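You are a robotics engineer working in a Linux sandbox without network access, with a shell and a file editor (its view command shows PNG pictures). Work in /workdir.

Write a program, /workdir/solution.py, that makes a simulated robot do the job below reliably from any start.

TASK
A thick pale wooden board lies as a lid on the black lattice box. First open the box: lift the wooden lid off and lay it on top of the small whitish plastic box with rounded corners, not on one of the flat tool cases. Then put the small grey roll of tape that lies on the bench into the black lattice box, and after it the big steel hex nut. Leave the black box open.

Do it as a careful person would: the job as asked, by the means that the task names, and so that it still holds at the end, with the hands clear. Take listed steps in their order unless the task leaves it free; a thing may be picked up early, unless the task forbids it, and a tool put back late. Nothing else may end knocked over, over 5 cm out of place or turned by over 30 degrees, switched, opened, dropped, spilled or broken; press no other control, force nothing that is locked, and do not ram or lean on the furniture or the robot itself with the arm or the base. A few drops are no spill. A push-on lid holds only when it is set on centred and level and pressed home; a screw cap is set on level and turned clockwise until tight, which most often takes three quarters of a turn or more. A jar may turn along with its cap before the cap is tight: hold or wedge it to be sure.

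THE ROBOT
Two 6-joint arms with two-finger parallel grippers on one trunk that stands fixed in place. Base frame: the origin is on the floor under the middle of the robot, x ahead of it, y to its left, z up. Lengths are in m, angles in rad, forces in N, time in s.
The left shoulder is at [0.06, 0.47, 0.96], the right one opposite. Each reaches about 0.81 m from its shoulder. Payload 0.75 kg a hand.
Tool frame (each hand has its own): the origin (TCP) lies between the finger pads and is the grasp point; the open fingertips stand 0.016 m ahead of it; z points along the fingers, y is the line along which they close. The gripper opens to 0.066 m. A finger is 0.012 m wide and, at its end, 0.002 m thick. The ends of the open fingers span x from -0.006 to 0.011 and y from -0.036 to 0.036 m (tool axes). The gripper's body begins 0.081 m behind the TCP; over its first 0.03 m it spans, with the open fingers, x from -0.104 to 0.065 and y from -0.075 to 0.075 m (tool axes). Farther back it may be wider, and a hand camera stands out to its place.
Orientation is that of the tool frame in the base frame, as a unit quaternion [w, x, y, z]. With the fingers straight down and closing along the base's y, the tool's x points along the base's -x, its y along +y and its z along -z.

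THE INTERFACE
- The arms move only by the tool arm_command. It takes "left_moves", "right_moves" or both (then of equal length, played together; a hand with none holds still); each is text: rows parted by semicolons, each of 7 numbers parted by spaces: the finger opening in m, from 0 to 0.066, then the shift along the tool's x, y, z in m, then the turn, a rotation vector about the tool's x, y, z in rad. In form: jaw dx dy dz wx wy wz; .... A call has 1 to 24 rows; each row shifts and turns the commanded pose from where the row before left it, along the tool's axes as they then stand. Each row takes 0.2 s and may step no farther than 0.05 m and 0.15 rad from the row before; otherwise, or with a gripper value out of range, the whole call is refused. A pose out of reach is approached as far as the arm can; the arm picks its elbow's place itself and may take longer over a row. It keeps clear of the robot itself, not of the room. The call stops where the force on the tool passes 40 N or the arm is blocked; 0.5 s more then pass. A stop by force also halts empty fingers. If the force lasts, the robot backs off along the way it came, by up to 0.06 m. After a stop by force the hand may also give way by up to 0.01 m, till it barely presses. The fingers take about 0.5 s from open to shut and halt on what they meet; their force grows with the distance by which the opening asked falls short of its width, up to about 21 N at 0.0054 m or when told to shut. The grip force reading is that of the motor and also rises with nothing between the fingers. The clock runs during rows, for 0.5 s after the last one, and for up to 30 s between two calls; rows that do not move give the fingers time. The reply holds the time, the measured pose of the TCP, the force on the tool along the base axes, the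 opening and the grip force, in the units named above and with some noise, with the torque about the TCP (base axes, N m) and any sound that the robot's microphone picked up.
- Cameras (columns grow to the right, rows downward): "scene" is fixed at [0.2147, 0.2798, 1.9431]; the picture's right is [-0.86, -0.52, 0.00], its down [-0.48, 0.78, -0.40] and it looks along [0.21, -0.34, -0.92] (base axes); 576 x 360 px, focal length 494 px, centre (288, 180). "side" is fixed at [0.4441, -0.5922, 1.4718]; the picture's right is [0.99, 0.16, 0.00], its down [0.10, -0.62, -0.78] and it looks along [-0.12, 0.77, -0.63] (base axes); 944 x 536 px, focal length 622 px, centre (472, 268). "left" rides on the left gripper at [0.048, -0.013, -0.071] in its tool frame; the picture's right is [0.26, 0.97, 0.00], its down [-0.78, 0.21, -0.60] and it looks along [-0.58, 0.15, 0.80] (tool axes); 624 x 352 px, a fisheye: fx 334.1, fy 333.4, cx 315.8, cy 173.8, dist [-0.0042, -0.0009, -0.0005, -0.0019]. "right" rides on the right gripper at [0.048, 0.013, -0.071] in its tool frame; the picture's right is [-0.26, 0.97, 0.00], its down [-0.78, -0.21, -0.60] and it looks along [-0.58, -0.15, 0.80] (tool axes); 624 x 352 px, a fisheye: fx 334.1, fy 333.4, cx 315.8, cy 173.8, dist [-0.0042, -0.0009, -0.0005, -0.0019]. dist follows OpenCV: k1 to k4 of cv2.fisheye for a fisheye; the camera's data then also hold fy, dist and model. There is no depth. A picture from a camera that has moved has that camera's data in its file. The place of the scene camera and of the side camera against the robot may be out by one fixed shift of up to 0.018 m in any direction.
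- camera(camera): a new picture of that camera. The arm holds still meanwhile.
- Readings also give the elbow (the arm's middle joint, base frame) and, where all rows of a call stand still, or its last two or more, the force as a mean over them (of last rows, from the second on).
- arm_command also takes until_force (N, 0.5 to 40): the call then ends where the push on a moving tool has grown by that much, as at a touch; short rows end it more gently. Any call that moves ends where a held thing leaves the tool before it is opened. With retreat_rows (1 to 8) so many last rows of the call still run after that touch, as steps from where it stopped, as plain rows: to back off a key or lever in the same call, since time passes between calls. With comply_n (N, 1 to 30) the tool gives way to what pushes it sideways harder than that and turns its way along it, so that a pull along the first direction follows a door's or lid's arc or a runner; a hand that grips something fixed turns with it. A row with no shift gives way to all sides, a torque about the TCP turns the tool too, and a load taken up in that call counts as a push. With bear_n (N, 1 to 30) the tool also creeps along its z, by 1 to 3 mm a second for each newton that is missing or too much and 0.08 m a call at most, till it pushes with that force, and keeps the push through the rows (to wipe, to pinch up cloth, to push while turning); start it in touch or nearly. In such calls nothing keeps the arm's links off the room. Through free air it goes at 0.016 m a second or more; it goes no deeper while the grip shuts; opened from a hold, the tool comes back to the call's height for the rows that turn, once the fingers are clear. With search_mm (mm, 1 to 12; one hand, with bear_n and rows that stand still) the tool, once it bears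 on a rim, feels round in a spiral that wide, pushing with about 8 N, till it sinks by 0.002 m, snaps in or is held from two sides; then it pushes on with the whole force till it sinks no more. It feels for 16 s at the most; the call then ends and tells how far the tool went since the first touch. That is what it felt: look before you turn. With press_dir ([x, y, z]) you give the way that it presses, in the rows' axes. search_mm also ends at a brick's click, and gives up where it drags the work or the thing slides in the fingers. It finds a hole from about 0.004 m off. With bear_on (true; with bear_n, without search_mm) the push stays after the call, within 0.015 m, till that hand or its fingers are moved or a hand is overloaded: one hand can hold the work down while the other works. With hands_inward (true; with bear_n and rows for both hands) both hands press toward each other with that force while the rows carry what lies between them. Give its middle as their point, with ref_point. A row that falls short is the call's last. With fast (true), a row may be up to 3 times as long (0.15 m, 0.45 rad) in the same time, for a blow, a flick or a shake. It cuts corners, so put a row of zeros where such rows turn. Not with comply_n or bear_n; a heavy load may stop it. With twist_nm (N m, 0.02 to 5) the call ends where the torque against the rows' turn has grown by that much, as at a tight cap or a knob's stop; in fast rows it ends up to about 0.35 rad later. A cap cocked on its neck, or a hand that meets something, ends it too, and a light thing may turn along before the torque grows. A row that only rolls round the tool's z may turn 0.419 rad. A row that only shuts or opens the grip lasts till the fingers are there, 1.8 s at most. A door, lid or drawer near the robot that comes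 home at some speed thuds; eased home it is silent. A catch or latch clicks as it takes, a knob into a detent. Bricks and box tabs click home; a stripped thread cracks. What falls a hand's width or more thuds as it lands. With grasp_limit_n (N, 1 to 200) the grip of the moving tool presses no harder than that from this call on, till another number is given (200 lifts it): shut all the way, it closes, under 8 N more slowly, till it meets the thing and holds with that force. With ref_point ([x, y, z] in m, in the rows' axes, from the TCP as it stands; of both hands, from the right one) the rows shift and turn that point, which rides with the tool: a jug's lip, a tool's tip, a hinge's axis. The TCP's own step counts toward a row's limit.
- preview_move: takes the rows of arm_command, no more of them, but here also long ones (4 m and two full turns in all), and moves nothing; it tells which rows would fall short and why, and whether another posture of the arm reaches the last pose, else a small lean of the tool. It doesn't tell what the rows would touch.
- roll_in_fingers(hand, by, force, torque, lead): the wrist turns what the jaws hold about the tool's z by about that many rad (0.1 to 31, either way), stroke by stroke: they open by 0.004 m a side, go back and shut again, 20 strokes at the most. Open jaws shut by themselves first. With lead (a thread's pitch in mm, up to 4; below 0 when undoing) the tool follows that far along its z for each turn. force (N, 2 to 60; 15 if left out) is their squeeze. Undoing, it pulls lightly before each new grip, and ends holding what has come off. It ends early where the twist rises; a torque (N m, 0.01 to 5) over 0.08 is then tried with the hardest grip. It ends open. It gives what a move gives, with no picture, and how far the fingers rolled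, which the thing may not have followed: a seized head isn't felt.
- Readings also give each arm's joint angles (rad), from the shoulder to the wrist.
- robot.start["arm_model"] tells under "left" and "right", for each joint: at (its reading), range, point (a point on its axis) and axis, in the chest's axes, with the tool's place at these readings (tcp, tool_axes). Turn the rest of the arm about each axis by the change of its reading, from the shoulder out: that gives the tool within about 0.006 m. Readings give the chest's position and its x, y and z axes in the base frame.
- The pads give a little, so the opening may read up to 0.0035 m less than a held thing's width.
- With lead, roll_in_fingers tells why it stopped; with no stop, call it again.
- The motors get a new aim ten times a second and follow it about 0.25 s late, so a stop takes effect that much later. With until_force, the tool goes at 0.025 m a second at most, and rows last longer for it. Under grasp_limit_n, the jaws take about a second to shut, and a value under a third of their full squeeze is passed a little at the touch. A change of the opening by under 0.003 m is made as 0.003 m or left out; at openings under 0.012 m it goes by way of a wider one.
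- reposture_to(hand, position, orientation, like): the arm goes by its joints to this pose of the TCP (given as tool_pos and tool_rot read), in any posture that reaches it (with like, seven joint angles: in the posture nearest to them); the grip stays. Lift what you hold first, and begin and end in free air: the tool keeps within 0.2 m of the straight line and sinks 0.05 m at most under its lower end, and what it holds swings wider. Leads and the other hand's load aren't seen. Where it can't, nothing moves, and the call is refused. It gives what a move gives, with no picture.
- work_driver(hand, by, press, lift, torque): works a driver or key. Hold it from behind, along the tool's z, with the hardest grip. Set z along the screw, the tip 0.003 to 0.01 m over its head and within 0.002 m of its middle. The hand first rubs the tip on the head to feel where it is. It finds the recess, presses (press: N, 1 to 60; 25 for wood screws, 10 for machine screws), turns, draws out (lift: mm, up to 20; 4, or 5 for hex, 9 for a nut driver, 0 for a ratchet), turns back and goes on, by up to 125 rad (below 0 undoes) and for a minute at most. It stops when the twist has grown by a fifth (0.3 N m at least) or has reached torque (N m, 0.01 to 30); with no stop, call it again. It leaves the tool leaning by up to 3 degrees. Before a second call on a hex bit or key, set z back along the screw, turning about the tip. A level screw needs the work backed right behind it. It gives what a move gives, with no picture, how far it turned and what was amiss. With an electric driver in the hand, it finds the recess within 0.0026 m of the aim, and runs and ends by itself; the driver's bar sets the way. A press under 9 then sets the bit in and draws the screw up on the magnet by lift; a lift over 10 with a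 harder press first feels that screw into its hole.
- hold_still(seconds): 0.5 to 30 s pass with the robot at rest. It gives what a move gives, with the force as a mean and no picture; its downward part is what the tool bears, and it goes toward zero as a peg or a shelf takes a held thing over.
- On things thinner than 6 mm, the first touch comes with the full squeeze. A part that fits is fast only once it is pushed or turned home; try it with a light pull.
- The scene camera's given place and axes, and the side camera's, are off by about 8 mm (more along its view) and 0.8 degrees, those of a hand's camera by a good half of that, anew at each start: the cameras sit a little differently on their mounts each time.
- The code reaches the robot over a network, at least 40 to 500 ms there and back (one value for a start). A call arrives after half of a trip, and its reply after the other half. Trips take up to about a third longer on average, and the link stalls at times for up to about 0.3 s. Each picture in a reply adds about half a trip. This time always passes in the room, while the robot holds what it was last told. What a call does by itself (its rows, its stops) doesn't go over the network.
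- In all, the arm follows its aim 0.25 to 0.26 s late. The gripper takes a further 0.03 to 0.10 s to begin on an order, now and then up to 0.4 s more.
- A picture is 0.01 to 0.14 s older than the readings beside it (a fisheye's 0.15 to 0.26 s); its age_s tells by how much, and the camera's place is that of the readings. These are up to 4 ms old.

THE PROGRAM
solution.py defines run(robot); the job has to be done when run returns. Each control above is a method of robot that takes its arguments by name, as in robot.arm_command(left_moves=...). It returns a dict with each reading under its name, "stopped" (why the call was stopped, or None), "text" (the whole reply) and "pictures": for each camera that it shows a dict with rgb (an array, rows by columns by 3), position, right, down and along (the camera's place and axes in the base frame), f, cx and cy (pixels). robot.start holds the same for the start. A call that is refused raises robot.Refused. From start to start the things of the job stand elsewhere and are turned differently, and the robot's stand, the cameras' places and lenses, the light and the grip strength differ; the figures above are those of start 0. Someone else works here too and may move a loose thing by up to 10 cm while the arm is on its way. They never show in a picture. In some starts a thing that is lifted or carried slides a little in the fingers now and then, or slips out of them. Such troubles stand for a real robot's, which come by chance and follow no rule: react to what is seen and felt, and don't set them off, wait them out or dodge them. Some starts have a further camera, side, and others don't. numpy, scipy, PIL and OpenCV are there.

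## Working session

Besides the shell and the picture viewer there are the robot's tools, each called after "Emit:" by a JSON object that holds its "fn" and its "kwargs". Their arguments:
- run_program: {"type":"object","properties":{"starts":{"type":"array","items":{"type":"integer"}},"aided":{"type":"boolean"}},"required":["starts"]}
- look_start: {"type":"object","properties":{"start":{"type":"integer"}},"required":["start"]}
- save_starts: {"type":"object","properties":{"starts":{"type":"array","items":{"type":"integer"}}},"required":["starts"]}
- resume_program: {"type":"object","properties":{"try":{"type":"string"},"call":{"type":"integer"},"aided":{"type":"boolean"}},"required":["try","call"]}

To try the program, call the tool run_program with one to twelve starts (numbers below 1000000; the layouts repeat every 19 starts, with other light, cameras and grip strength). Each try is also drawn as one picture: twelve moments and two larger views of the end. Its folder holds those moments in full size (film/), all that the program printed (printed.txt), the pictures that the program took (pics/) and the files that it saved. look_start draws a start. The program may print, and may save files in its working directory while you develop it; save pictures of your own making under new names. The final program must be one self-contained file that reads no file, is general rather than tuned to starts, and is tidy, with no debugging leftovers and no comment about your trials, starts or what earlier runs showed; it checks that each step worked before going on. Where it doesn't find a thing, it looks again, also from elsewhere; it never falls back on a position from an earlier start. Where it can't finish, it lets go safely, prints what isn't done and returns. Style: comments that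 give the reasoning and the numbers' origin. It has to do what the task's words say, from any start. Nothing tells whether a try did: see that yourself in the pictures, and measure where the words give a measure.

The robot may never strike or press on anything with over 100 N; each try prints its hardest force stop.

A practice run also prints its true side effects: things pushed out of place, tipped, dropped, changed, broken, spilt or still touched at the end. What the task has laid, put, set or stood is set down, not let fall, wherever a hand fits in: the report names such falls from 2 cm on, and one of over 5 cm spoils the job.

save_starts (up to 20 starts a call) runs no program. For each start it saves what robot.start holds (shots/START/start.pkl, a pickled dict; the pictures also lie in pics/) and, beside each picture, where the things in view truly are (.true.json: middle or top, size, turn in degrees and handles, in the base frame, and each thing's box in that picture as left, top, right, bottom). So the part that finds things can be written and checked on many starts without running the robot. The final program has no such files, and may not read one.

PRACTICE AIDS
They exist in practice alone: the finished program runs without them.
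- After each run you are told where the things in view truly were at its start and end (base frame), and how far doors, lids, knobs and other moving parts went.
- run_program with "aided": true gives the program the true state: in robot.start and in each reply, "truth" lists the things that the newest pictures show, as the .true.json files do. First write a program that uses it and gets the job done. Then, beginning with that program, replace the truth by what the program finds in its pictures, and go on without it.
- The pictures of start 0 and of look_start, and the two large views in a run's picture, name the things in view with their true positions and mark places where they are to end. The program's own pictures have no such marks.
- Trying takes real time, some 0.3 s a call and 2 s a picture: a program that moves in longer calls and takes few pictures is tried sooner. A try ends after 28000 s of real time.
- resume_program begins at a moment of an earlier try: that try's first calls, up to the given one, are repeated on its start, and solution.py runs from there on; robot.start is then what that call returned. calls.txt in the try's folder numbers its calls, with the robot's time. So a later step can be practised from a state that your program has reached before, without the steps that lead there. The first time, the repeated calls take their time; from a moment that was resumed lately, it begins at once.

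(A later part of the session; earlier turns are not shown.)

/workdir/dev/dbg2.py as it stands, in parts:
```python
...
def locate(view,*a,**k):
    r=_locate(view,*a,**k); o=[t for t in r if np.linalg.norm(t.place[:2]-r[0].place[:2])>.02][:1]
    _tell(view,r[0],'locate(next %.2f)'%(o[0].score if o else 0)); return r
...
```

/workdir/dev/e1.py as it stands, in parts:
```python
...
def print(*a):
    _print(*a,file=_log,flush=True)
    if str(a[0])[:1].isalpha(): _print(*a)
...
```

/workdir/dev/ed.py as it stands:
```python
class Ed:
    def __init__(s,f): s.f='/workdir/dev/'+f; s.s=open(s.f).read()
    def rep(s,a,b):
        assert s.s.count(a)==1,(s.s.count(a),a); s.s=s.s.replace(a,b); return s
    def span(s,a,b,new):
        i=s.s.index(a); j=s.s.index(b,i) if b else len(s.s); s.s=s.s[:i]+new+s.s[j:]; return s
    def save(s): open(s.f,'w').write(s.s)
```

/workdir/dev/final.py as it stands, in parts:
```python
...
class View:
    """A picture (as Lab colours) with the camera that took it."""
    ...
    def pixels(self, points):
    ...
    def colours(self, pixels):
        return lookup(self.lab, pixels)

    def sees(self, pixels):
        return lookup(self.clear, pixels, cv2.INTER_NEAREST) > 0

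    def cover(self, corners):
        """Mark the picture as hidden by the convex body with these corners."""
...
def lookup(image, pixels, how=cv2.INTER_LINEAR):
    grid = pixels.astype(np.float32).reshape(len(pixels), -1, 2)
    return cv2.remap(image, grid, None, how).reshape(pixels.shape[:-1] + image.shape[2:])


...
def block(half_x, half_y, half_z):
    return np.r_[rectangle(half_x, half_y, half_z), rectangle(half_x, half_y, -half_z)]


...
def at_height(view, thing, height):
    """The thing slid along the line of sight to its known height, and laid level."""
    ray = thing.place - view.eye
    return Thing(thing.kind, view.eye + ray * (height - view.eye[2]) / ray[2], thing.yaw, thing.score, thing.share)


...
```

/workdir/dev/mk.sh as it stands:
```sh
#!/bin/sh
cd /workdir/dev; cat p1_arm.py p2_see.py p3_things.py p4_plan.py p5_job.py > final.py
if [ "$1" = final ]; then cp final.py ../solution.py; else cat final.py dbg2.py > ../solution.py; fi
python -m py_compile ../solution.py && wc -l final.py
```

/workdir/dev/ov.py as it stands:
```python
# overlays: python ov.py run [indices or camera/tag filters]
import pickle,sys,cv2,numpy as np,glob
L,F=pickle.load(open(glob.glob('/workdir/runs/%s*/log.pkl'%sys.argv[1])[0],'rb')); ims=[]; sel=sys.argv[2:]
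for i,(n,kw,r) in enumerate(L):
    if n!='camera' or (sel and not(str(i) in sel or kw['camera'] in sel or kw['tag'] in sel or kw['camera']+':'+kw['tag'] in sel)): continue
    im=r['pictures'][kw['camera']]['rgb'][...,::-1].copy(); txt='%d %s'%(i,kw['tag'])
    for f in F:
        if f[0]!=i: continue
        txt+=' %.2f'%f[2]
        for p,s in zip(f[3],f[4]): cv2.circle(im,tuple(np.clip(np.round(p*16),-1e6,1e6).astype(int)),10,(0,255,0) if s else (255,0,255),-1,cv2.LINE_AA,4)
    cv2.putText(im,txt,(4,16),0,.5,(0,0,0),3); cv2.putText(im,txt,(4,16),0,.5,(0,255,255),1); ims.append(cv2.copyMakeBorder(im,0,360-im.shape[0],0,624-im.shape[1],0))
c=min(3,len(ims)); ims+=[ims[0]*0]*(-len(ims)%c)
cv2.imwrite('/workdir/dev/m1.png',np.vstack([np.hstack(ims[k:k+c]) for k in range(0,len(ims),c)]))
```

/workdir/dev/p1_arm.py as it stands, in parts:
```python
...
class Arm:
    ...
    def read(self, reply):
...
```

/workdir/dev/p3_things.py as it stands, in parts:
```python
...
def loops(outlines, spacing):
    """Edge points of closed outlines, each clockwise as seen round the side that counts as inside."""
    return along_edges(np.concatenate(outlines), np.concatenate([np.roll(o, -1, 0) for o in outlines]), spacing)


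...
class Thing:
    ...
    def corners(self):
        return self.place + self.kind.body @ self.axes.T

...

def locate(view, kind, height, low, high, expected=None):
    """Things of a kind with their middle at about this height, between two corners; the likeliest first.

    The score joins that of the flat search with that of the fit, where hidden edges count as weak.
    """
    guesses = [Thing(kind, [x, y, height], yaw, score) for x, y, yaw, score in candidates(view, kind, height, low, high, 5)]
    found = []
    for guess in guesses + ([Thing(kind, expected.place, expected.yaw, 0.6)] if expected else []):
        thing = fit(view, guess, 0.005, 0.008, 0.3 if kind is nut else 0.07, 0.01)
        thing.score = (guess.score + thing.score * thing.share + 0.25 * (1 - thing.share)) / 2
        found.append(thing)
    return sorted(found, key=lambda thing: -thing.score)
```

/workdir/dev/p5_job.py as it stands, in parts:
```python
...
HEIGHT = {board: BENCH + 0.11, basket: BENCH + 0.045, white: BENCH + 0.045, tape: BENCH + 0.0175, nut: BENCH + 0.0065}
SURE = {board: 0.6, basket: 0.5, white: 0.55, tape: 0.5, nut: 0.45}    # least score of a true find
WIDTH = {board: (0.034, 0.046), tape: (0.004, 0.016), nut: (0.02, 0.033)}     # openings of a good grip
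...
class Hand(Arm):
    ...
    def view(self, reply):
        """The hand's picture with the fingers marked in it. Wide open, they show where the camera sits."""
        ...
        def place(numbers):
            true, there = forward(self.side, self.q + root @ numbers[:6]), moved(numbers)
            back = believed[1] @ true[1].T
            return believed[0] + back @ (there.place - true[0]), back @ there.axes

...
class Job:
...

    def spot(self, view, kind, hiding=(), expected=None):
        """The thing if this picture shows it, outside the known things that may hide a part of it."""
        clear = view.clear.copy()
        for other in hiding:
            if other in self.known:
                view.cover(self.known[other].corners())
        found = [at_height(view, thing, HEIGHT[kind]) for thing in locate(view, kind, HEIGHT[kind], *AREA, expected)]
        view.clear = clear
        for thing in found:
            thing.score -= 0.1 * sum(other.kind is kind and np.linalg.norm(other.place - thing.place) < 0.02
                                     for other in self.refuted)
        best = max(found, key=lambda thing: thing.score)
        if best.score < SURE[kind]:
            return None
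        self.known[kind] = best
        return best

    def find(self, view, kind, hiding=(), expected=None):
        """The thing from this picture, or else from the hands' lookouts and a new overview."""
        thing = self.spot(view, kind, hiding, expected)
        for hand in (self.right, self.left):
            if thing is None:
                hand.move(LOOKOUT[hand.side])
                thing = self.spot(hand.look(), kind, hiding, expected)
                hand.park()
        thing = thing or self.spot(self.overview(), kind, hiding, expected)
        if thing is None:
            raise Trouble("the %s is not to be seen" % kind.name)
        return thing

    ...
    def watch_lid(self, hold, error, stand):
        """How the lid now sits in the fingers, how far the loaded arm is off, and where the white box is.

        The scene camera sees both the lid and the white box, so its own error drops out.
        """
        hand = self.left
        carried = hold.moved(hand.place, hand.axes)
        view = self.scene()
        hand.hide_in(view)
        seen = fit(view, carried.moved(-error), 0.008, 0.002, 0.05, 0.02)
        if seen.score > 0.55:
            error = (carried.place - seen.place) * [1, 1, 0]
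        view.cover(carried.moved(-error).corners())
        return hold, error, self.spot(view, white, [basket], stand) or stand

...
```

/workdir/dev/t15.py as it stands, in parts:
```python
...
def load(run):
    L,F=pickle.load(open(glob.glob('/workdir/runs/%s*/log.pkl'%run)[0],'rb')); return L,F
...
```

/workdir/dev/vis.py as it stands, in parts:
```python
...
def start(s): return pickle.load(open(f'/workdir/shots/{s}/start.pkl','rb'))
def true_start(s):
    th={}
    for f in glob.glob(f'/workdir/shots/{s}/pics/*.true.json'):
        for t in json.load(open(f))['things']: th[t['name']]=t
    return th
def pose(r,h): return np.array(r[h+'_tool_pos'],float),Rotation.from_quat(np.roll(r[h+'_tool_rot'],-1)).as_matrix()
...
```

View /workdir/dev/m1.png

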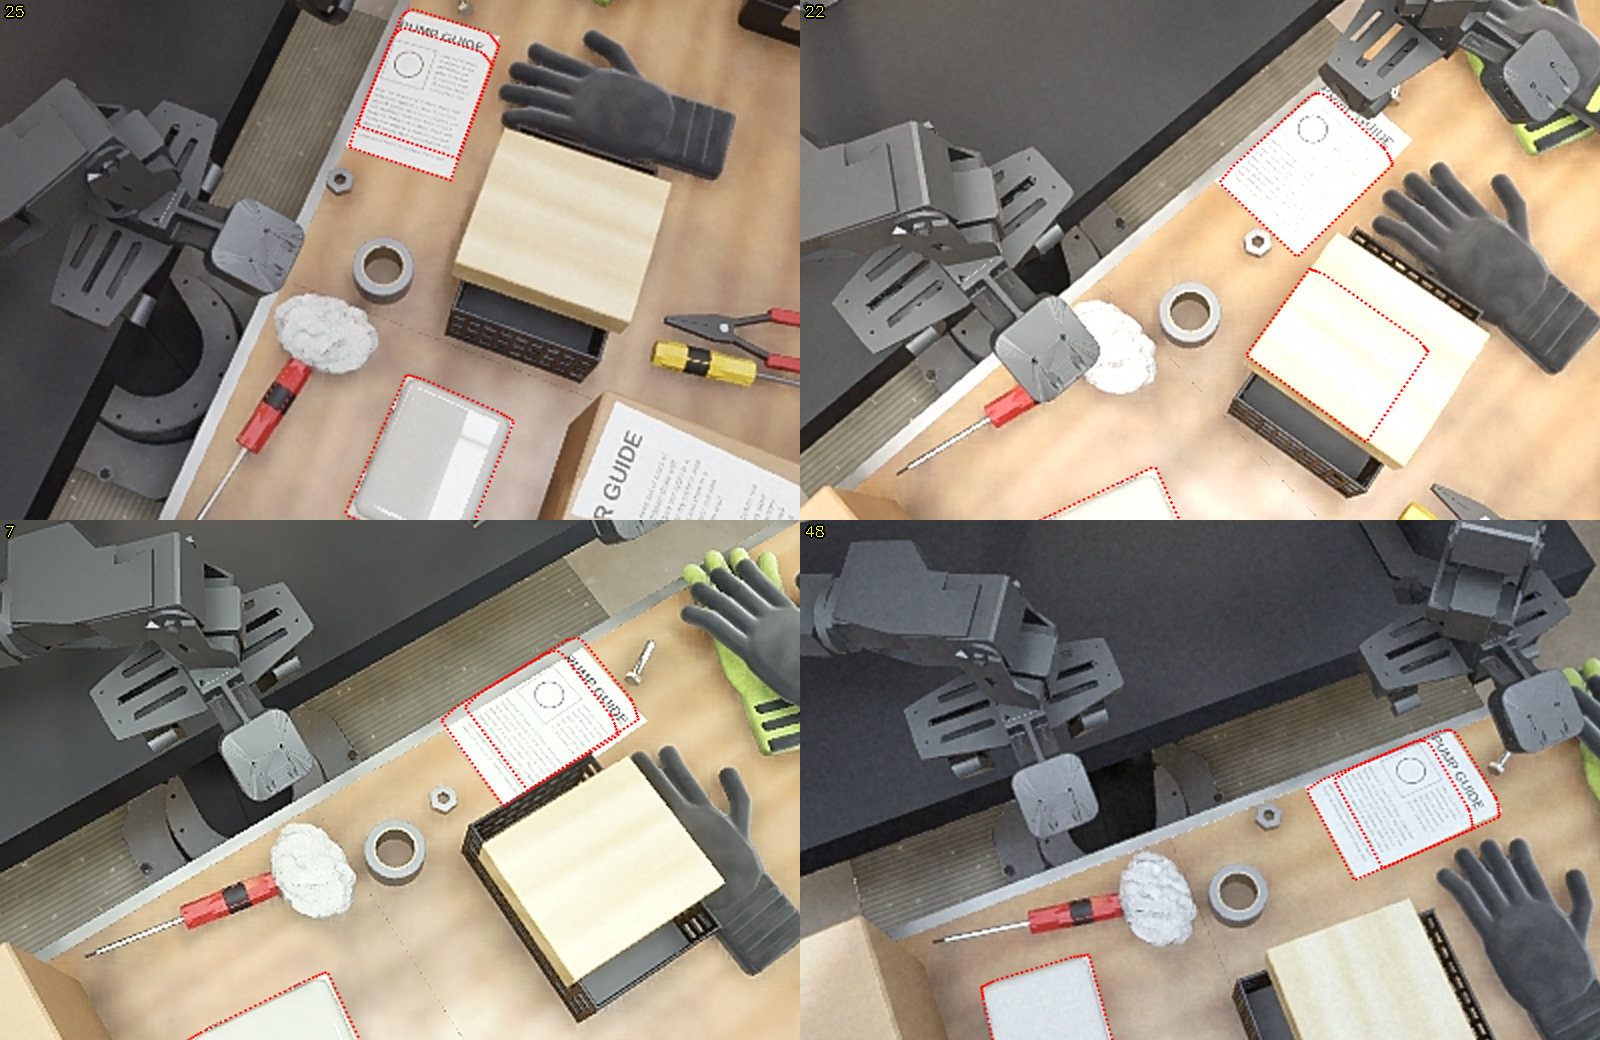

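```bash
cd /workdir/dev; cat > t17.py <<'EOF'
exec(open('/workdir/dev/vis.py').read())
import sys
AREA=(0.2,-0.38),(0.72,0.38); N={board:'shelf board',basket:'plastic basket',white:'screw assortment box',tape:'tape roll',nut:'hex nut'}
out=[]
for s in range(int(sys.argv[1]),59,2):
    st=start(s); T=true_start(s); v=View(st['pictures']['scene'])
    for h in('left','right'):
        p,R=pose(st,h); v.cover(p+block(.1,.08,.12)@R.T-.1*R[:,2])
    bh=cv2.morphologyEx(v.lab[...,0],cv2.MORPH_BLACKHAT,np.ones((5,5)))
    for k in (white,board):
        c=np.array(T[N[k]]['centre'])
        F=locate(v,k,c[2],*AREA)
        for t in F:
            t2=at_height(v,t,c[2]); ok=np.linalg.norm(t2.place-c)<.045
            g=np.stack(np.meshgrid(np.linspace(-.75,.75,30),np.linspace(-.75,.75,24),[1]),-1).reshape(-1,3)*k.half
            px=v.pixels(t.place+g@t.axes.T); b=lookup(bh,px)[v.sees(px)]
            if len(b)>20: out.append((s,k.name,ok,t.score,t2.place[:2],b.mean(),np.percentile(b,90),t.place[2]-c[2]))
pickle.dump(out,open('f17b_%s.pkl'%sys.argv[1],'wb'))
EOF
(python t17.py 0 & python t17.py 1; wait); cat > t18.py <<'EOF'
import pickle,numpy as np
np.set_printoptions(precision=2,suppress=True,linewidth=200)
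O=sum([pickle.load(open('f17b_%d.pkl'%i,'rb')) for i in(0,1)],[])
for k in('white box','board'):
    best={}
    for o in O:
        if o[1]==k and o[2] and o[3]>best.get(o[0],(0,0,0,0))[3]: best[o[0]]=o
    B=list(best.values()); q=lambda i:np.percentile([o[i] for o in B],[0,5,10,50,90,100],axis=0).T
    print(k,len(B),'score',q(3),'mean',q(5),'p90',q(6))
    for o in sorted(B,key=lambda o:-o[5])[:5]: print('   true',o[0],np.array([o[3],o[5],o[6],o[7]*1e3]))
    Fa=[o for o in O if o[1]==k and not o[2] and o[3]>(.48 if k!='board' else .55)]
    for o in sorted(Fa,key=lambda o:o[5])[:14]: print('   false',o[0],o[4],np.array([o[3],o[5],o[6],o[7]*1e3]))
EOF
python t18.py
```

```text
white box 47 score [0.45 0.49 0.51 0.65 0.72 0.75] mean [0.06 0.1  0.11 0.24 0.41 0.63] p90 [0.16 0.25 0.27 0.49 0.93 1.18]
   true 38 [0.52 0.63 1.18 4.06]
   true 4 [0.71 0.42 0.97 6.9 ]
   true 36 [0.48 0.42 0.98 3.17]
   true 8 [0.62 0.42 0.93 4.74]
   true 34 [0.66 0.41 0.93 2.56]
   false 55 [0.5  0.17] [0.51 0.13 0.4  0.39]
   false 33 [0.48 0.17] [0.52 0.15 0.43 1.01]
   false 58 [0.53 0.17] [ 0.52  0.18  0.47 -0.79]
   false 32 [0.54 0.16] [0.49 0.18 0.41 2.43]
   false 17 [0.49 0.15] [0.52 0.19 0.56 1.66]
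   false 28 [0.54 0.16] [0.49 0.23 0.58 1.4 ]
   false 5 [0.56 0.17] [ 0.48  0.25  0.71 -0.96]
   false 23 [0.56 0.13] [0.51 0.27 0.71 6.52]
   false 45 [0.55 0.17] [0.5  0.31 0.76 0.04]
   false 12 [0.51 0.12] [ 0.51  0.35  0.82 -0.59]
   false 22 [0.31 0.21] [0.5  0.62 1.78 7.32]
   false 29 [0.36 0.2 ] [0.51 0.73 1.54 2.46]
   false 44 [0.26 0.01] [0.48 1.   2.01 1.51]
   false 55 [ 0.65 -0.07] [0.48 1.02 2.67 2.15]
board 59 score [0.48 0.55 0.6  0.83 0.87 0.89] mean [0.07 0.1  0.13 0.21 0.35 0.43] p90 [0.17 0.25 0.4  0.63 0.92 1.08]
   true 57 [0.88 0.43 1.08 8.77]
   true 8 [0.81 0.4  1.07 1.67]
   true 26 [0.48 0.38 0.92 2.34]
   true 4 [0.86 0.37 1.04 8.1 ]
   true 34 [ 0.86  0.35  0.92 -0.44]
   false 25 [ 0.51 -0.08] [0.58 0.27 0.57 3.07]
   false 44 [ 0.53 -0.1 ] [0.56 0.32 0.82 9.43]
   false 57 [0.33 0.16] [ 0.6   1.28  3.23 -3.17]
   false 46 [0.35 0.25] [ 0.6   1.29  3.07 11.79]
   false 44 [0.38 0.28] [ 0.6   1.35  2.74 -0.2 ]
   false 49 [0.33 0.24] [0.56 1.44 3.35 4.02]
   false 53 [0.42 0.2 ] [0.6  1.5  3.21 7.68]
   false 13 [0.33 0.27] [ 0.57  1.58  3.44 10.44]
   false 23 [0.4  0.24] [0.57 1.97 3.89 4.91]
   false 37 [0.29 0.23] [0.62 2.   4.55 9.73]
   false 34 [0.38 0.18] [0.64 2.24 5.03 7.9 ]
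   false 8 [0.35 0.21] [0.6  2.59 5.99 6.26]
```

```bash
cd /workdir/dev; cat > e4.py <<'EOF'
from ed import Ed
t=Ed('p3_things.py')
t.rep('''def locate(view, kind''','''def unlikeness(view, thing):
    """What counts against a find whose outline fits: a dark face, or print where a face should be plain.

    All but the black box are pale (L over 60), unlike tool handles. The lid and the white box have
    plain tops, with dark specks of 0.45 in L at most, unlike a leaflet of their size.
    """
    face = np.concatenate([loops(thing.kind.face[:1], thing.kind.spacing)[0] * [scale, scale, 1]
                           for scale in ((0.8,) if len(thing.kind.face) > 1 else (0.15, 0.3, 0.45, 0.6, 0.75))])
    pixels = view.pixels(thing.place + face @ thing.axes.T)
    pixels = pixels[view.sees(pixels)]
    if thing.kind is basket or not len(pixels):
        return 0.0
    specks = lookup(cv2.morphologyEx(view.lab[..., 0], cv2.MORPH_BLACKHAT, np.ones((5, 5))), pixels).mean()
    return (0.15 * (np.median(view.colours(pixels)[:, 0]) < 45)
            + (thing.kind in (board, white)) * np.interp(specks, [0.45, 0.85], [0, 0.15]))


def locate(view, kind''')
t.save()
j=Ed('p5_job.py')
j.span("    def spot(self","    def find(self",'''    def spot(self, view, kind, hiding=(), expected=None, area=AREA):
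        """The thing if this picture shows it, outside the known things that may hide a part of it."""
        clear = view.clear.copy()
        for other in hiding:
            if other in self.known:
                view.cover(self.known[other].corners())
        found = [at_height(view, thing, HEIGHT[kind]) for thing in locate(view, kind, HEIGHT[kind], *area, expected)]
        for thing in found:
            thing.score -= unlikeness(view, thing) + 0.1 * sum(
                other.kind is kind and np.linalg.norm(other.place - thing.place) < 0.02 for other in self.refuted)
        view.clear = clear
        best = max(found, key=lambda thing: thing.score)
        if best.score < SURE[kind]:
            return None
        self.known[kind] = best
        return best

''')
j.rep("self.spot(view, white, [basket], stand) or stand","self.spot(view, white, [basket], stand, (stand.place[:2] - 0.12, stand.place[:2] + 0.12)) or stand")
j.rep("white: 0.55, tape","white: 0.52, tape")
j.save()
EOF
python e4.py; ./mk.sh
```

```text
1255 final.py
```

Emit:
{"fn": "run_program", "kwargs": {"starts": [0,10,16,15], "aided": true}}

```text
start 0: the program ran to its end; ended at 238 s after 110 calls; force stops 0; side effects: none; picture: runs/027_start0/film.png
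truly, at the start (base frame, m): shelf board middle [0.52, 0.13, 0.92], turned 90.0 degrees; screw assortment box middle [0.459, -0.217, 0.855], turned -176.0 degrees; tape roll middle [0.39, 0.0, 0.827], turned 0.0 degrees; plastic basket middle [0.52, 0.13, 0.855], turned 0.0 degrees; hex nut middle [0.473, 0.012, 0.816], turned -152.0 degrees; screwdriver middle [0.334, -0.211, 0.821], turned 80.0 degrees; bundled rag middle [0.359, -0.08, 0.827], turned 0.0 degrees; bundled rain hat middle [0.502, 0.712, 0.856], turned 20.0 degrees; work glove middle [0.427, 0.483, 0.852], turned 100.0 degrees; work glove middle [0.408, 0.478, 0.824], turned 70.0 degrees; parts list sheet middle [0.42, 0.97, 0.81], its own corners [[0.327, 0.835, 0.81], [0.527, 0.845, 0.81], [0.513, 1.105, 0.81], [0.313, 1.095, 0.81]], 100% lying open; cardboard box middle [0.435, -0.45, 0.91], turned 2.0 degrees; bottle middle [0.67, 0.83, 0.875], turned 0.0 degrees; box middle [0.61, 0.99, 0.89], turned 5.0 degrees; pump guide sheet middle [0.351, 0.214, 0.81], its own corners [[0.296, 0.12, 0.81], [0.416, 0.127, 0.81], [0.405, 0.307, 0.81], [0.285, 0.3, 0.811]], 100% lying open
truly, at the end (base frame, m): shelf board middle [0.449, -0.203, 0.92], turned 62.0 degrees; screw assortment box middle [0.459, -0.217, 0.855], turned -177.0 degrees; tape roll middle [0.468, 0.115, 0.831], turned -94.0 degrees; plastic basket middle [0.518, 0.13, 0.855], turned 0.0 degrees; hex nut middle [0.567, 0.12, 0.82], turned 167.0 degrees; cardboard box middle [0.435, -0.45, 0.91], turned 2.0 degrees; work glove middle [0.427, 0.483, 0.852], turned 100.0 degrees; work glove middle [0.408, 0.478, 0.824], turned 70.0 degrees; shopping bag middle [0.51, -0.705, 0.974]; hex bolt middle [0.348, 0.342, 0.817],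 turned 30.0 degrees; bundled rain hat middle [0.502, 0.712, 0.856], turned 20.0 degrees
left arm stopped: out of reach
Done: the lid lies on the white box, the tape and the nut in the black box.

start 10: the program ran to its end; ended at 233 s after 100 calls; force stops 0; side effects: none; picture: runs/027_start10/film.png
truly, at the start (base frame, m): shelf board middle [0.553, 0.104, 0.92], turned 178.0 degrees; screw assortment box middle [0.464, -0.171, 0.855], turned -4.0 degrees; tape roll middle [0.39, 0.05, 0.827], turned 0.0 degrees; plastic basket middle [0.553, 0.104, 0.855], turned 88.0 degrees; hex nut middle [0.319, 0.117, 0.816], turned 175.0 degrees; screwdriver middle [0.334, -0.161, 0.821], turned 80.0 degrees; pump guide sheet middle [0.351, 0.264, 0.81], its own corners [[0.296, 0.17, 0.81], [0.416, 0.177, 0.81], [0.405, 0.357, 0.81], [0.285, 0.35, 0.811]], 100% lying open; bundled rag middle [0.359, -0.03, 0.827], turned 0.0 degrees; hex bolt middle [0.348, 0.392, 0.817], turned 30.0 degrees; cardboard box middle [0.435, -0.4, 0.91], turned 2.0 degrees; work glove middle [0.549, 0.328, 0.824], turned 92.0 degrees; work glove middle [0.427, 0.533, 0.852], turned 100.0 degrees; work glove middle [0.408, 0.528, 0.824], turned 70.0 degrees
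truly, at the end (base frame, m): shelf board middle [0.456, -0.146, 0.92], turned 173.0 degrees; screw assortment box middle [0.464, -0.172, 0.855], turned -4.0 degrees; tape roll middle [0.532, 0.153, 0.831], turned -164.0 degrees; plastic basket middle [0.551, 0.106, 0.855], turned 88.0 degrees; hex nut middle [0.556, 0.061, 0.82], turned 87.0 degrees; cardboard box middle [0.435, -0.4, 0.91], turned 2.0 degrees; work glove middle [0.408, 0.528, 0.824], turned 70.0 degrees; hex bolt middle [0.348, 0.392, 0.817], turned 30.0 degrees; shopping bag middle [0.51, -0.655, 0.974]
truly, parts that move: plumbing cupboard door turns from 0 (shut) to 110 (open) degrees: 0 at the start, 0 to 0 on the way, 0 at the end
Done: the lid lies on the white box, the tape and the nut in the black box.

start 16: the program ran to its end; ended at 196 s after 90 calls; force stops 0; side effects: none; picture: runs/027_start16/film.png
truly, at the start (base frame, m): shelf board middle [0.47, 0.18, 0.92], turned 90.0 degrees; screw assortment box middle [0.454, -0.052, 0.855], turned 8.0 degrees; tape roll middle [0.34, 0.05, 0.827], turned 0.0 degrees; plastic basket middle [0.47, 0.18, 0.855], turned 0.0 degrees; hex nut middle [0.408, 0.054, 0.816], turned 86.0 degrees; bundled rag middle [0.309, -0.03, 0.827], turned 0.0 degrees; screwdriver middle [0.284, -0.161, 0.821], turned 80.0 degrees; pump guide sheet middle [0.301, 0.264, 0.81], its own corners [[0.246, 0.17, 0.81], [0.366, 0.177, 0.81], [0.355, 0.357, 0.81], [0.235, 0.35, 0.811]], 100% lying open; hex bolt middle [0.298, 0.392, 0.817], turned 30.0 degrees; work glove middle [0.499, 0.328, 0.824], turned 92.0 degrees; heater guide sheet middle [0.67, -0.12, 0.97], its own corners [[0.769, -0.212, 0.97], [0.781, -0.043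, 0.97], [0.571, -0.028, 0.97], [0.559, -0.197, 0.97]], 100% lying open; cardboard box middle [0.385, -0.4, 0.91], turned 2.0 degrees; work glove middle [0.377, 0.533, 0.852], turned 100.0 degrees; cardboard box middle [0.67, -0.12, 0.89], turned 0.0 degrees; work glove middle [0.358, 0.528, 0.824], turned 70.0 degrees
truly, at the end (base frame, m): shelf board middle [0.419, -0.076, 0.92], turned 95.0 degrees; screw assortment box middle [0.454, -0.052, 0.855], turned 8.0 degrees; tape roll middle [0.513, 0.188, 0.831], turned 69.0 degrees; plastic basket middle [0.467, 0.18, 0.855], turned 0.0 degrees; hex nut middle [0.408, 0.054, 0.816], turned 86.0 degrees; work glove middle [0.377, 0.533, 0.852], turned 100.0 degrees; cardboard box middle [0.385, -0.4, 0.91], turned 2.0 degrees; work glove middle [0.358, 0.528, 0.824], turned 70.0 degrees; shopping bag middle [0.46, -0.655, 0.974]; hex bolt middle [0.298, 0.392, 0.817], turned 30.0 degrees; bundled rain hat middle [0.452, 0.762, 0.856], turned 20.0 degrees; pump guide sheet middle [0.301, 0.264, 0.81], its own corners [[0.246, 0.17, 0.81], [0.366, 0.177, 0.81], [0.355, 0.357, 0.81], [0.235, 0.35, 0.811]], 100% lying open; box middle [0.34, -0.835, 0.852], turned 6.0 degrees
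Not done: the tape is not to be seen

start 15: the program ran to its end; ended at 233 s after 77 calls; force stops 0; side effects: none; picture: runs/027_start15/film.png
truly, at the start (base frame, m): shelf board middle [0.57, 0.13, 0.92], turned 90.0 degrees; screw assortment box middle [0.548, -0.225, 0.855], turned 149.0 degrees; tape roll middle [0.44, 0.0, 0.827], turned 0.0 degrees; plastic basket middle [0.57, 0.13, 0.855], turned 0.0 degrees; hex nut middle [0.415, 0.064, 0.816], turned -160.0 degrees; screwdriver middle [0.384, -0.211, 0.821], turned 80.0 degrees; bundled rag middle [0.409, -0.08, 0.827], turned 0.0 degrees; bundled rain hat middle [0.552, 0.712, 0.856], turned 20.0 degrees; work glove middle [0.477, 0.483, 0.852], turned 100.0 degrees; parts list sheet middle [0.47, 0.97, 0.81], its own corners [[0.377, 0.835, 0.81], [0.577, 0.845, 0.81], [0.563, 1.105, 0.81], [0.363, 1.095, 0.81]], 100% lying open; work glove middle [0.458, 0.478, 0.824], turned 70.0 degrees; cardboard box middle [0.485, -0.45, 0.91], turned 2.0 degrees
truly, at the end (base frame, m): shelf board middle [0.486, 0.132, 0.92], turned 89.0 degrees; screw assortment box middle [0.548, -0.225, 0.855], turned 149.0 degrees; tape roll middle [0.44, 0.0, 0.827], turned 0.0 degrees; plastic basket middle [0.57, 0.13, 0.855], turned 0.0 degrees; hex nut middle [0.415, 0.064, 0.816], turned -160.0 degrees; cardboard box middle [0.485, -0.45, 0.91], turned 2.0 degrees; work glove middle [0.477, 0.483, 0.852], turned 100.0 degrees; work glove middle [0.458, 0.478, 0.824], turned 70.0 degrees; hex bolt middle [0.398, 0.342, 0.817], turned 30.0 degrees; shopping bag middle [0.56, -0.705, 0.974]
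left arm stopped: out of reach
Not done: the lid did not come to lie on the white box
```

```bash
cd /workdir; ls runs | tail -5; cut -c1-200 runs/027_start15/log.txt | head -70
```

```text
026_start6
027_start0
027_start10
027_start15
027_start16
   1.5 open_box  l [ 318  729 1096] err [ 1  0 -4] rot 0.6 F [-11 -11 -10] jaw 0.0659 q2 1.38
   4.4 open_box  l [ 237  560 1142] err [-3  0  2] rot 1.0 F [8 5 7] jaw 0.0659 q2 1.76
   5.5 open_box  r [ 262 -122 1098] err [-1  0 -2] rot 0.4 F [-10 -15 -11] jaw 0.0659 q2 1.22
   9.6 open_box  r [ 200 -521 1138] err [ 0 -1 -2] rot 1.3 F [ -6   5 -12] jaw 0.0659 q2 1.87
  [5] scene open_box board [570 130 920]/90/0 black box [570 130 855]/0/0 white box [ 548 -225  855]/149/0 tape [440   0 827]/0/90 nut [415  64 816]/-160/0
      locate(next 0.51) board [554 151 925] yaw 90 tilt 0 score 0.83 share 1.00 true err [-16  21   5] yaw 0
      locate(next 0.47) black box [553 153 859] yaw -180 tilt 0 score 0.64 share 0.80 true err [-17  23   4] yaw 0
      locate(next 0.37) tape [426  22 828] yaw -0 tilt 0 score 0.66 share 1.00 true err [-14  22   1] yaw 0
      locate(next 0.39) nut [401  85 816] yaw 46 tilt 0 score 0.57 share 1.00 true err [-14  21   0] yaw -4
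  15.6 slide_lid l [ 471  201 1060] err [  0  -3 -10] rot 1.8 F [-19  14 -11] jaw 0.0659 q2 1.00
  [7] left slide_lid
      measure |n|1.4 [ 11 -11] off [-0.7 -0.2  0.2  2.3  0.1 -0.1] step [0 2 1] as board [563 132 919] yaw 91 tilt 2 score 0.83 share 0.79 true err [-7  2 -1] yaw 1
  19.4 slide_lid l [634 170 987] err [3 6 4] rot 1.1 F [ 4 -2  6] jaw 0.0659 q2 1.21
  21.7 slide_lid l [669 148 940] err [-1  2 -2] rot 0.6 F [-25  12  -2] jaw 0.0659 q2 0.97
  26.8 slide_lid l [575 152 933] err [ 4  1 -9] rot 0.5 F [19 -9 -1] jaw 0.0659 q2 0.97
  28.2 slide_lid l [573 152 933] err [ 4  1 -9] rot 0.3 F [13 -6 -2] jaw 0.0659 q2 0.97
  30.9 slide_lid l [585 149 977] err [  1  -2 -15] rot 1.5 F [14 -8 -1] jaw 0.0659 q2 0.99
  33.0 open_box  l [ 585  148 1085] err [  1  -3 -15] rot 1.3 F [ 8 -4  0] jaw 0.0659 q2 1.00
  38.1 open_box  l [ 236  554 1149] err [-4 -6  9] rot 2.8 F [ 3 -1 -9] jaw 0.0659 q2 1.75
  [15] scene open_box board [486 132 920]/89/0
      locate(next 0.51) board [481 142 926] yaw 89 tilt 0 score 0.82 share 1.00 true err [-5 10  6] yaw 0
      locate(next 0.49) black box [565 141 857] yaw 180 tilt 0 score 0.61 share 0.62 true err [-5 11  2] yaw -0
      locate(next 0.38) tape [436  10 828] yaw 0 tilt 0 score 0.48 share 0.57 true err [-4 10  1] yaw 0
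      locate(next 0.37) nut [411  74 815] yaw 40 tilt 0 score 0.49 share 0.76 true err [-4 10 -1] yaw -10
      locate(next 0.43) white box [ 541 -209  860] yaw 148 tilt 0 score 0.71 share 1.00 true err [-7 16  5] yaw -1
  EXTRA left hand out of reach, approached as far as the arm can row 2 (row 2: the arm can't take that pose from this posture; short by 0.017 m and 0.087 rad)
left arm stopped: out of reach
  48.5 pinch_lid l [ 471  430 1038] err [0 0 0] rot 0.0 F [ 2 -2  6] jaw 0.0659 q2 2.33
  50.7 open_box  l [ 473  430 1093] err [ 2  1 -7] rot 0.9 F [  3  -1 -10] jaw 0.0659 q2 2.18
  57.3 open_box  l [ 240  561 1139] err [ 0  1 -1] rot 0.4 F [ -5  -4 -11] jaw 0.0659 q2 1.76
  [21] scene open_box
      locate(next 0.50) board [481 142 926] yaw 89 tilt 0 score 0.82 share 1.00 true err [-5 10  6] yaw 0
      locate(next 0.49) black box [566 141 856] yaw 180 tilt 0 score 0.61 share 0.62 true err [-4 11  1] yaw -0
      locate(next 0.38) tape [436  10 828] yaw 0 tilt 0 score 0.49 share 0.57 true err [-4 10  1] yaw 0
      locate(next 0.38) nut [411  74 815] yaw 40 tilt 0 score 0.48 share 0.76 true err [-4 10 -1] yaw -10
      locate(next 0.43) white box [ 541 -210  859] yaw 148 tilt 0 score 0.70 share 1.00 true err [-7 15  4] yaw -1
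  70.7 pinch_lid l [ 383  247 1026] err [ 0 -1 -4] rot 1.0 F [-1 -3  7] jaw 0.0659 q2 2.58
  72.9 pinch_lid l [383 248 981] err [1 0 1] rot 0.3 F [3 0 9] jaw 0.0659 q2 2.63
  [25] left pinch_lid
      measure |n|2.1 [-1  1] off [ 0.2  0.7 -2.1  1.7  1.6  0.8] step [16  4  3] as board [460 134 918] yaw 87 tilt 1 score 0.40 share 0.35 true err [-26   2  -2] yaw -2
  76.1 pinch_lid l [383 250 921] err [1 0 1] rot 0.2 F [6 0 8] jaw 0.0659 q2 2.65
  [27] left pinch_lid
      measure |n|0.9 None off [ 0.2  0.7 -2.1  1.7  1.6  0.8] step [0 0 0] as board [481 139 922] yaw 88 tilt 0 score 0.27 share 0.71 true err [-5  7  2] yaw -1
  77.6 pinch_lid l [385 248 921] err [2 0 1] rot 0.5 F [-9  3  9] jaw 0.0659 q2 2.64
  80.3 open_box  l [ 380  250 1103] err [-2  1  3] rot 1.0 F [  4   3 -12] jaw 0.0659 q2 2.46
  89.5 open_box  l [ 238  564 1141] err [-2  4  1] rot 1.9 F [ 2  1 -8] jaw 0.0659 q2 1.76
  [32] scene open_box
      locate(next 0.51) board [481 142 926] yaw 89 tilt 0 score 0.83 share 1.00 true err [-5 10  6] yaw 0
      locate(next 0.49) black box [565 141 858] yaw 180 tilt 0 score 0.62 share 0.62 true err [-5 11  3] yaw -0
      locate(next 0.37) tape [436  10 828] yaw 0 tilt 0 score 0.49 share 0.57 true err [-4 10  1] yaw 0
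      locate(next 0.38) nut [411  74 815] yaw 40 tilt 0 score 0.48 share 0.76 true err [-4 10 -1] yaw -10
      locate(next 0.43) white box [ 540 -209  860] yaw 148 tilt 0 score 0.72 share 1.00 true err [-8 16  5] yaw -1
 102.8 pinch_lid l [ 383  245 1026] err [ 0 -3 -4] rot 1.4 F [ 1 -1  7] jaw 0.0659 q2 2.57
 105.1 pinch_lid l [383 248 980] err [0 0 0] rot 0.3 F [ 1 -2  8] jaw 0.0659 q2 2.63
  [36] left pinch_lid
      measure |n|0.3 None off [ 0.2  0.7 -2.1  1.7  1.6  0.8] step [0 0 0] as board [481 140 919] yaw 89 tilt 0 score 0.28 share 0.51 true err [-5  8 -1] yaw 0
 106.6 pinch_lid l [384 250 980] err [1 1 0] rot 0.5 F [ 3 -1  9] jaw 0.0659 q2 2.63
 108.8 open_box  l [ 384  248 1099] err [ 1 -1 -1] rot 0.5 F [  2  -1 -11] jaw 0.0659 q2 2.45
 118.1 open_box  l [ 239  556 1140] err [-1 -4  0] rot 1.1 F [ 3 -1 -9] jaw 0.0659 q2 1.77
  [41] scene open_box
      locate(next 0.51) board [481 142 926] yaw 89 tilt 0 score 0.83 share 1.00 true err [-5 10  6] yaw 0
      locate(next 0.49) black box [566 140 856] yaw 180 tilt 0 score 0.61 share 0.62 true err [-4 10  1] yaw -0
      locate(next 0.38) tape [436  10 828] yaw 0 tilt 0 score 0.49 share 0.57 true err [-4 10  1] yaw 0
      locate(next 0.38) nut [411  74 815] yaw 40 tilt 0 score 0.48 share 0.76 true err [-4 10 -1] yaw -10
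      locate(next 0.44) white box [ 541 -210  859] yaw 148 tilt 0 score 0.70 share 1.00 true err [-7 15  4] yaw -1
 131.1 pinch_lid l [ 384  246 1027] err [ 1 -2 -3] rot 1.0 F [ 0 -1  6] jaw 0.0659 q2 2.57
 133.3 pinch_lid l [384 250 980] err [1 2 0] rot 0.4 F [4 0 8] jaw 0.0659 q2 2.63
  [45] left pinch_lid
      measure |n|2.2 None off [ 0.2  0.7 -2.1  1.7  1.6  0.8] step [0 0 0] as board [475 140 920] yaw 88 tilt 0 score 0.32 share 0.50 true err [-11   8   0] yaw -1
 134.8 pinch_lid l [382 247 978] err [-1 -1 -2] rot 0.4 F [ 0 -2  0] jaw 0.0659 q2 2.63
```

```bash
cd /workdir; cut -c1-190 runs/027_start16/log.txt | tail -62
```

```text
      fit [0 1 0] board [423 -55 976] yaw 95 tilt 2 score 0.79 share 0.91 true err [2 4 2] yaw 0
      locate(next 0.36) white box [457 -48 859] yaw 8 tilt 0 score 0.49 share 0.35 true err [3 4 4] yaw 0
  97.7 carry_lid l [368 -59 998] err [ 0  0 -2] rot 0.2 F [ -4  17 -10] jaw 0.0397 q2 1.43
  99.3 carry_lid l [366 -61 960] err [-1  0  0] rot 0.3 F [-2 13 -2] jaw 0.0397 q2 1.43
  [47] scene watch_lid board [422 -74 957]/95/2
      fit [0 0 0] board [424 -70 958] yaw 95 tilt 2 score 0.77 share 0.91 true err [2 4 1] yaw 0
      locate(next 0.35) white box [457 -48 859] yaw 8 tilt 0 score 0.49 share 0.35 true err [3 4 4] yaw 0
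 101.9 lay_lid   l [366 -62 932] err [ 1 -1 12] rot 1.7 F [-5 16  2] jaw 0.0397 q2 1.43
 103.3 lay_lid   l [362 -63 922] err [-3 -3  2] rot 0.6 F [-2 13  7] jaw 0.0409 q2 1.43
 105.6 grip 0.05 [362 -63 922] opening 0.0508 force 0.1
 107.0 grip 0.066 [362 -63 922] opening 0.0658 force 0.1
 109.1 lay_lid   l [338 -55 910] err [ -3   0 -15] rot 1.4 F [  6 -18 -10] jaw 0.0658 q2 1.49
 111.3 lay_lid   l [289 -41 916] err [ -4   1 -14] rot 1.4 F [  3 -18 -10] jaw 0.0658 q2 1.60
 114.0 open_box  l [ 291  -45 1087] err [ -2  -3 -13] rot 1.3 F [ 0  1 -9] jaw 0.0658 q2 1.45
 124.0 open_box  l [ 236  559 1144] err [-4 -1  4] rot 1.3 F [11  3  8] jaw 0.0658 q2 1.76
  [57] scene open_box board [419 -76 920]/95/0
      locate(next 0.53) board [421 -72 922] yaw 96 tilt 0 score 0.72 share 1.00 true err [2 4 2] yaw 1
  [58] scene stow
      locate(next 0.43) black box [467 180 849] yaw 0 tilt 0 score 0.77 share 1.00 true err [ 0  0 -6] yaw 0
      locate(next 0.44) nut [411  56 816] yaw 6 tilt 0 score 0.58 share 1.00 true err [3 2 0] yaw 10
      locate(next 0.38) tape [344  50 830] yaw 0 tilt 0 score 0.72 share 1.00 true err [4 0 3] yaw 0
 135.0 pick      l [ 318   72 1030] err [-10  -6   0] rot 1.0 F [-10  15  -5] jaw 0.0658 q2 1.24
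 137.2 pick      l [327  77 938] err [-1 -1  1] rot 0.5 F [ 2 -2  7] jaw 0.0658 q2 1.49
  [62] left pick
      locate(next 0.25) tape [346  52 834] yaw 0 tilt 0 score 0.74 share 1.00 true err [6 2 7] yaw 0
 139.6 pick      l [326  68 885] err [0 0 0] rot 0.1 F [ 2 -3  6] jaw 0.0316 q2 1.53
  [64] left pick
      locate(next 0.00) tape [346  51 832] yaw 0 tilt 0 score 0.62 share 0.82 true err [6 1 5] yaw 0
 142.3 pick      l [323  60 844] err [1 1 0] rot 0.2 F [ 2 -2  6] jaw 0.0316 q2 1.56
 143.8 grip 0 [323  60 844] opening 0.0093 force 33.3
 146.6 pick      l [329  79 934] err [-1  0 -9] rot 0.9 F [ -1   0 -10] jaw 0.0093 q2 1.48
 149.5 set_in    l [ 330   80 1010] err [0 0 0] rot 0.3 F [ -1   1 -11] jaw 0.0093 q2 1.30
 152.7 set_in    l [ 498  171 1009] err [-1 -1 -1] rot 0.5 F [-20  12  -9] jaw 0.0093 q2 1.07
 154.6 set_in    l [501 172 955] err [2 0 1] rot 0.6 F [ 4 -4  7] jaw 0.0093 q2 1.22
  [71] left set_in tape [512 185 939]/70/90
      measure |n|0.8 None off [ 1.2  0.6 -1.3 -0.6  1.7 -1.2] step [0 0 0] as black box [471 186 857] yaw -0 tilt 1 score 0.78 share 0.24 true err [4 6 2] yaw -0
 156.6 stow      l [500 173 930] err [-1  1 -5] rot 0.3 F [ 4 -2  6] jaw 0.0093 q2 1.28
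 158.2 stow      l [501 173 910] err [ 0  1 -5] rot 0.4 F [ 4 -3  6] jaw 0.0093 q2 1.32
 159.9 stow      l [500 173 890] err [-1  2 -5] rot 0.4 F [ 3 -2  7] jaw 0.0093 q2 1.35
 161.5 stow      l [500 173 870] err [-1  2 -5] rot 0.4 F [ 4 -3  6] jaw 0.0093 q2 1.38
 163.1 stow      l [500 173 849] err [-1  2 -6] rot 0.5 F [ 3 -2  5] jaw 0.0093 q2 1.40
 164.8 stow      l [504 170 848] err [ 3 -2 13] rot 1.7 F [-2  2 20] jaw 0.0093 q2 1.41
 166.2 grip 0.033299999999999996 [501 172 833] opening 0.0333 force 0.7
 169.6 stow      l [489 184 896] err [-2  1 -5] rot 0.5 F [ -2   0 -10] jaw 0.0331 q2 1.42
 172.4 stow      l [ 490  184 1101] err [-1  1  1] rot 0.4 F [  0   0 -10] jaw 0.0331 q2 1.05
 176.8 stow      l [ 237  561 1146] err [-3  1  6] rot 1.1 F [ 3 -1 -8] jaw 0.0661 q2 1.75
  [82] scene stow tape [513 188 831]/69/90
      locate(next 0.45) black box [467 180 849] yaw -0 tilt 0 score 0.77 share 1.00 true err [ 0  0 -6] yaw -0
      locate(next 0.44) nut [411  56 816] yaw 6 tilt 0 score 0.58 share 1.00 true err [3 2 0] yaw 10
      locate(next 0.36) tape [ 281 -112  828] yaw 0 tilt 0 score 0.38 share 1.00 true err [-232 -300   -3] yaw 0
 181.8 find      r [ 237 -248 1145] err [-3  2  5] rot 1.6 F [-8 -7 -8] jaw 0.0661 q2 1.54
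  [84] right find
      locate(next 0.32) tape [298 -93 825] yaw 0 tilt 0 score 0.33 share 0.95 true err [-215 -281   -6] yaw 0
 186.2 find      r [ 201 -523 1137] err [ 1 -3 -3] rot 1.6 F [ -5   2 -10] jaw 0.0661 q2 1.86
 190.4 find      l [ 238  196 1114] err [-2 -4 -6] rot 0.9 F [-6 12 -9] jaw 0.0661 q2 1.49
  [87] left find
      locate(next 0.34) tape [326 -16 829] yaw 0 tilt 0 score 0.35 share 0.42 true err [-187 -204   -2] yaw 0
 195.0 find      l [ 241  561 1140] err [1 1 0] rot 1.3 F [ -8  -5 -10] jaw 0.0661 q2 1.75
  [89] scene find
      locate(next 0.36) tape [ 281 -112  828] yaw 0 tilt 0 score 0.38 share 1.00 true err [-232 -300   -3] yaw 0
Not done: the tape is not to be seen
  [90] scene 
```

```bash
cd /workdir/dev; python ov.py 027_start15 7 25 27 36 45 21; cut -c1-200 ../runs/027_start15/log.txt | tail -n +70 | grep -E "measure|stopped|EXTRA"; cut -c1-200 ../runs/027_start0/log.txt | grep -E -B2 -A2 "EXTRA"
```

```text
      measure |n|1.4 None off [ 0.2  0.7 -2.1  1.7  1.6  0.8] step [0 0 0] as board [487 142 920] yaw 89 tilt 0 score 0.31 share 0.50 true err [ 1 10  0] yaw -0
      measure |n|2.4 None off [ 0.2  0.7 -2.1  1.7  1.6  0.8] step [0 0 0] as board [472 138 919] yaw 89 tilt 0 score 0.34 share 0.44 true err [-14   6  -1] yaw 0
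      measure |n|1.8 None off [ 0.2  0.7 -2.1  1.7  1.6  0.8] step [0 0 0] as board [475 136 919] yaw 89 tilt 0 score 0.34 share 0.46 true err [-11   4  -1] yaw -0
      locate(next 0.42) nut [472   9 818] yaw 11 tilt 0 score 0.49 share 0.87 true err [-1 -3  2] yaw 13
      locate(next 0.49) white box [ 460 -213  859] yaw 6 tilt 0 score 0.72 share 1.00 true err [1 4 4] yaw 2
  EXTRA left hand out of reach, approached as far as the arm can row 2 (row 2: the arm can't take that pose from this posture; short by 0.018 m and 0.105 rad)
left arm stopped: out of reach
  43.9 pinch_lid l [ 406  297 1026] err [0 0 0] rot 0.0 F [1 0 8] jaw 0.066 q2 2.42
```

View /workdir/dev/m1.png

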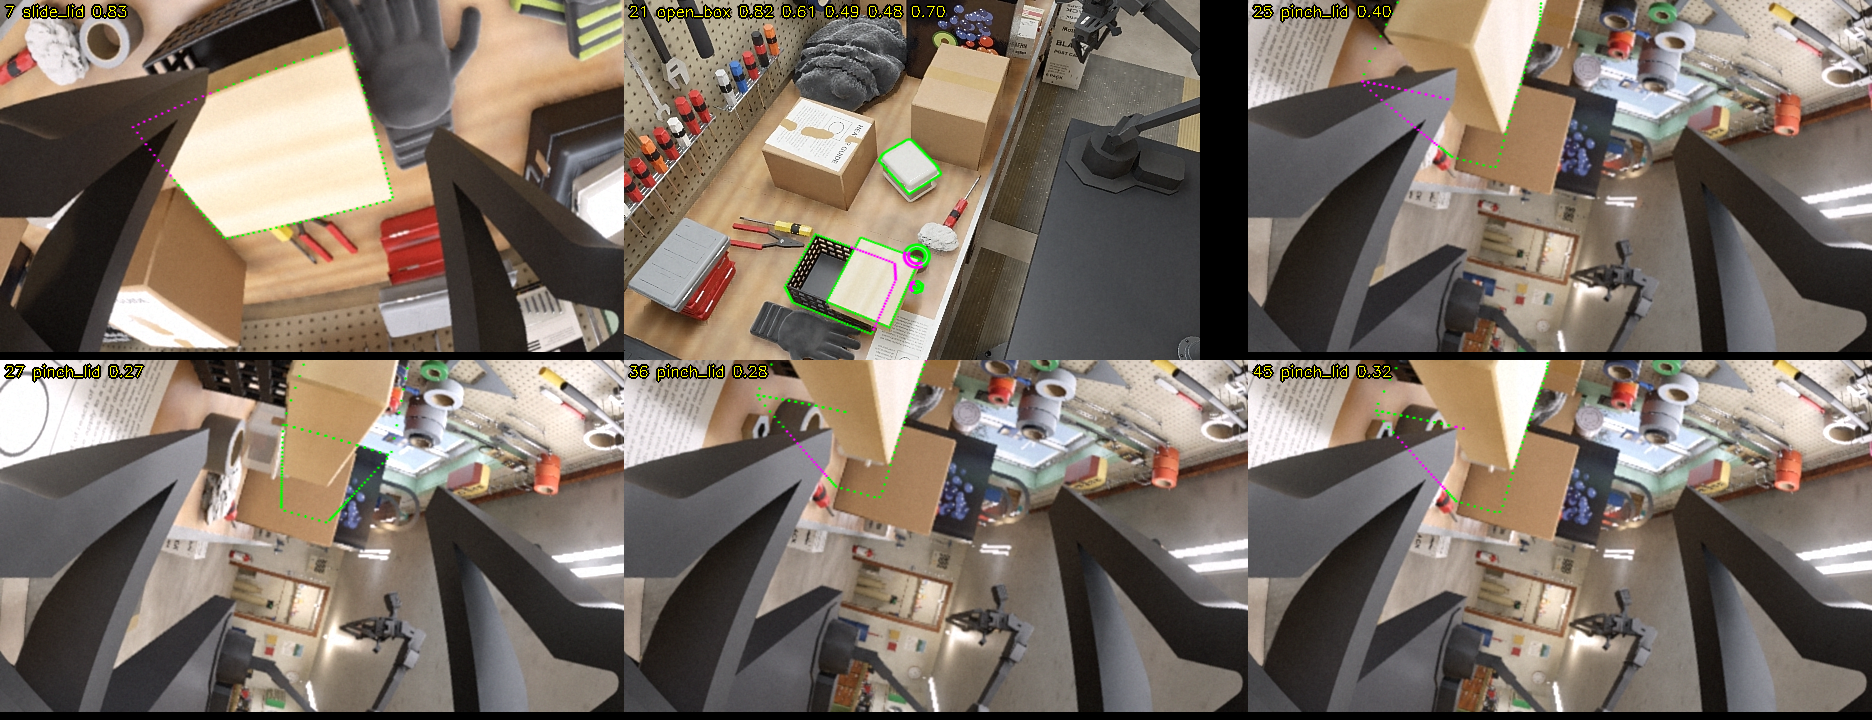

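```bash
cd /workdir/dev; cat t15.py | head -60
```

```text
exec(open('/workdir/dev/vis.py').read()); exec(open('/workdir/dev/p4_plan.py').read())
import glob
def load(run):
    L,F=pickle.load(open(glob.glob('/workdir/runs/%s*/log.pkl'%run)[0],'rb')); return L,F
def handview(L,F,i):
    n,kw,r=L[i]; side=kw['camera']; v=View(r['pictures'][side]); f=[f for f in F if f[0]==i][0]
    v.eye=f[5]; v.clear=np.unpackbits(f[6])[:v.clear.size].reshape(v.clear.shape)
    last=[x for x in L[:i] if x[0]=='arm_command'][-1][2]
    T={}
    for x in L[:i+1]:
        for t in x[2].get('truth') or []: T[t['name']]=t
    return v,pose(last,side),T
```

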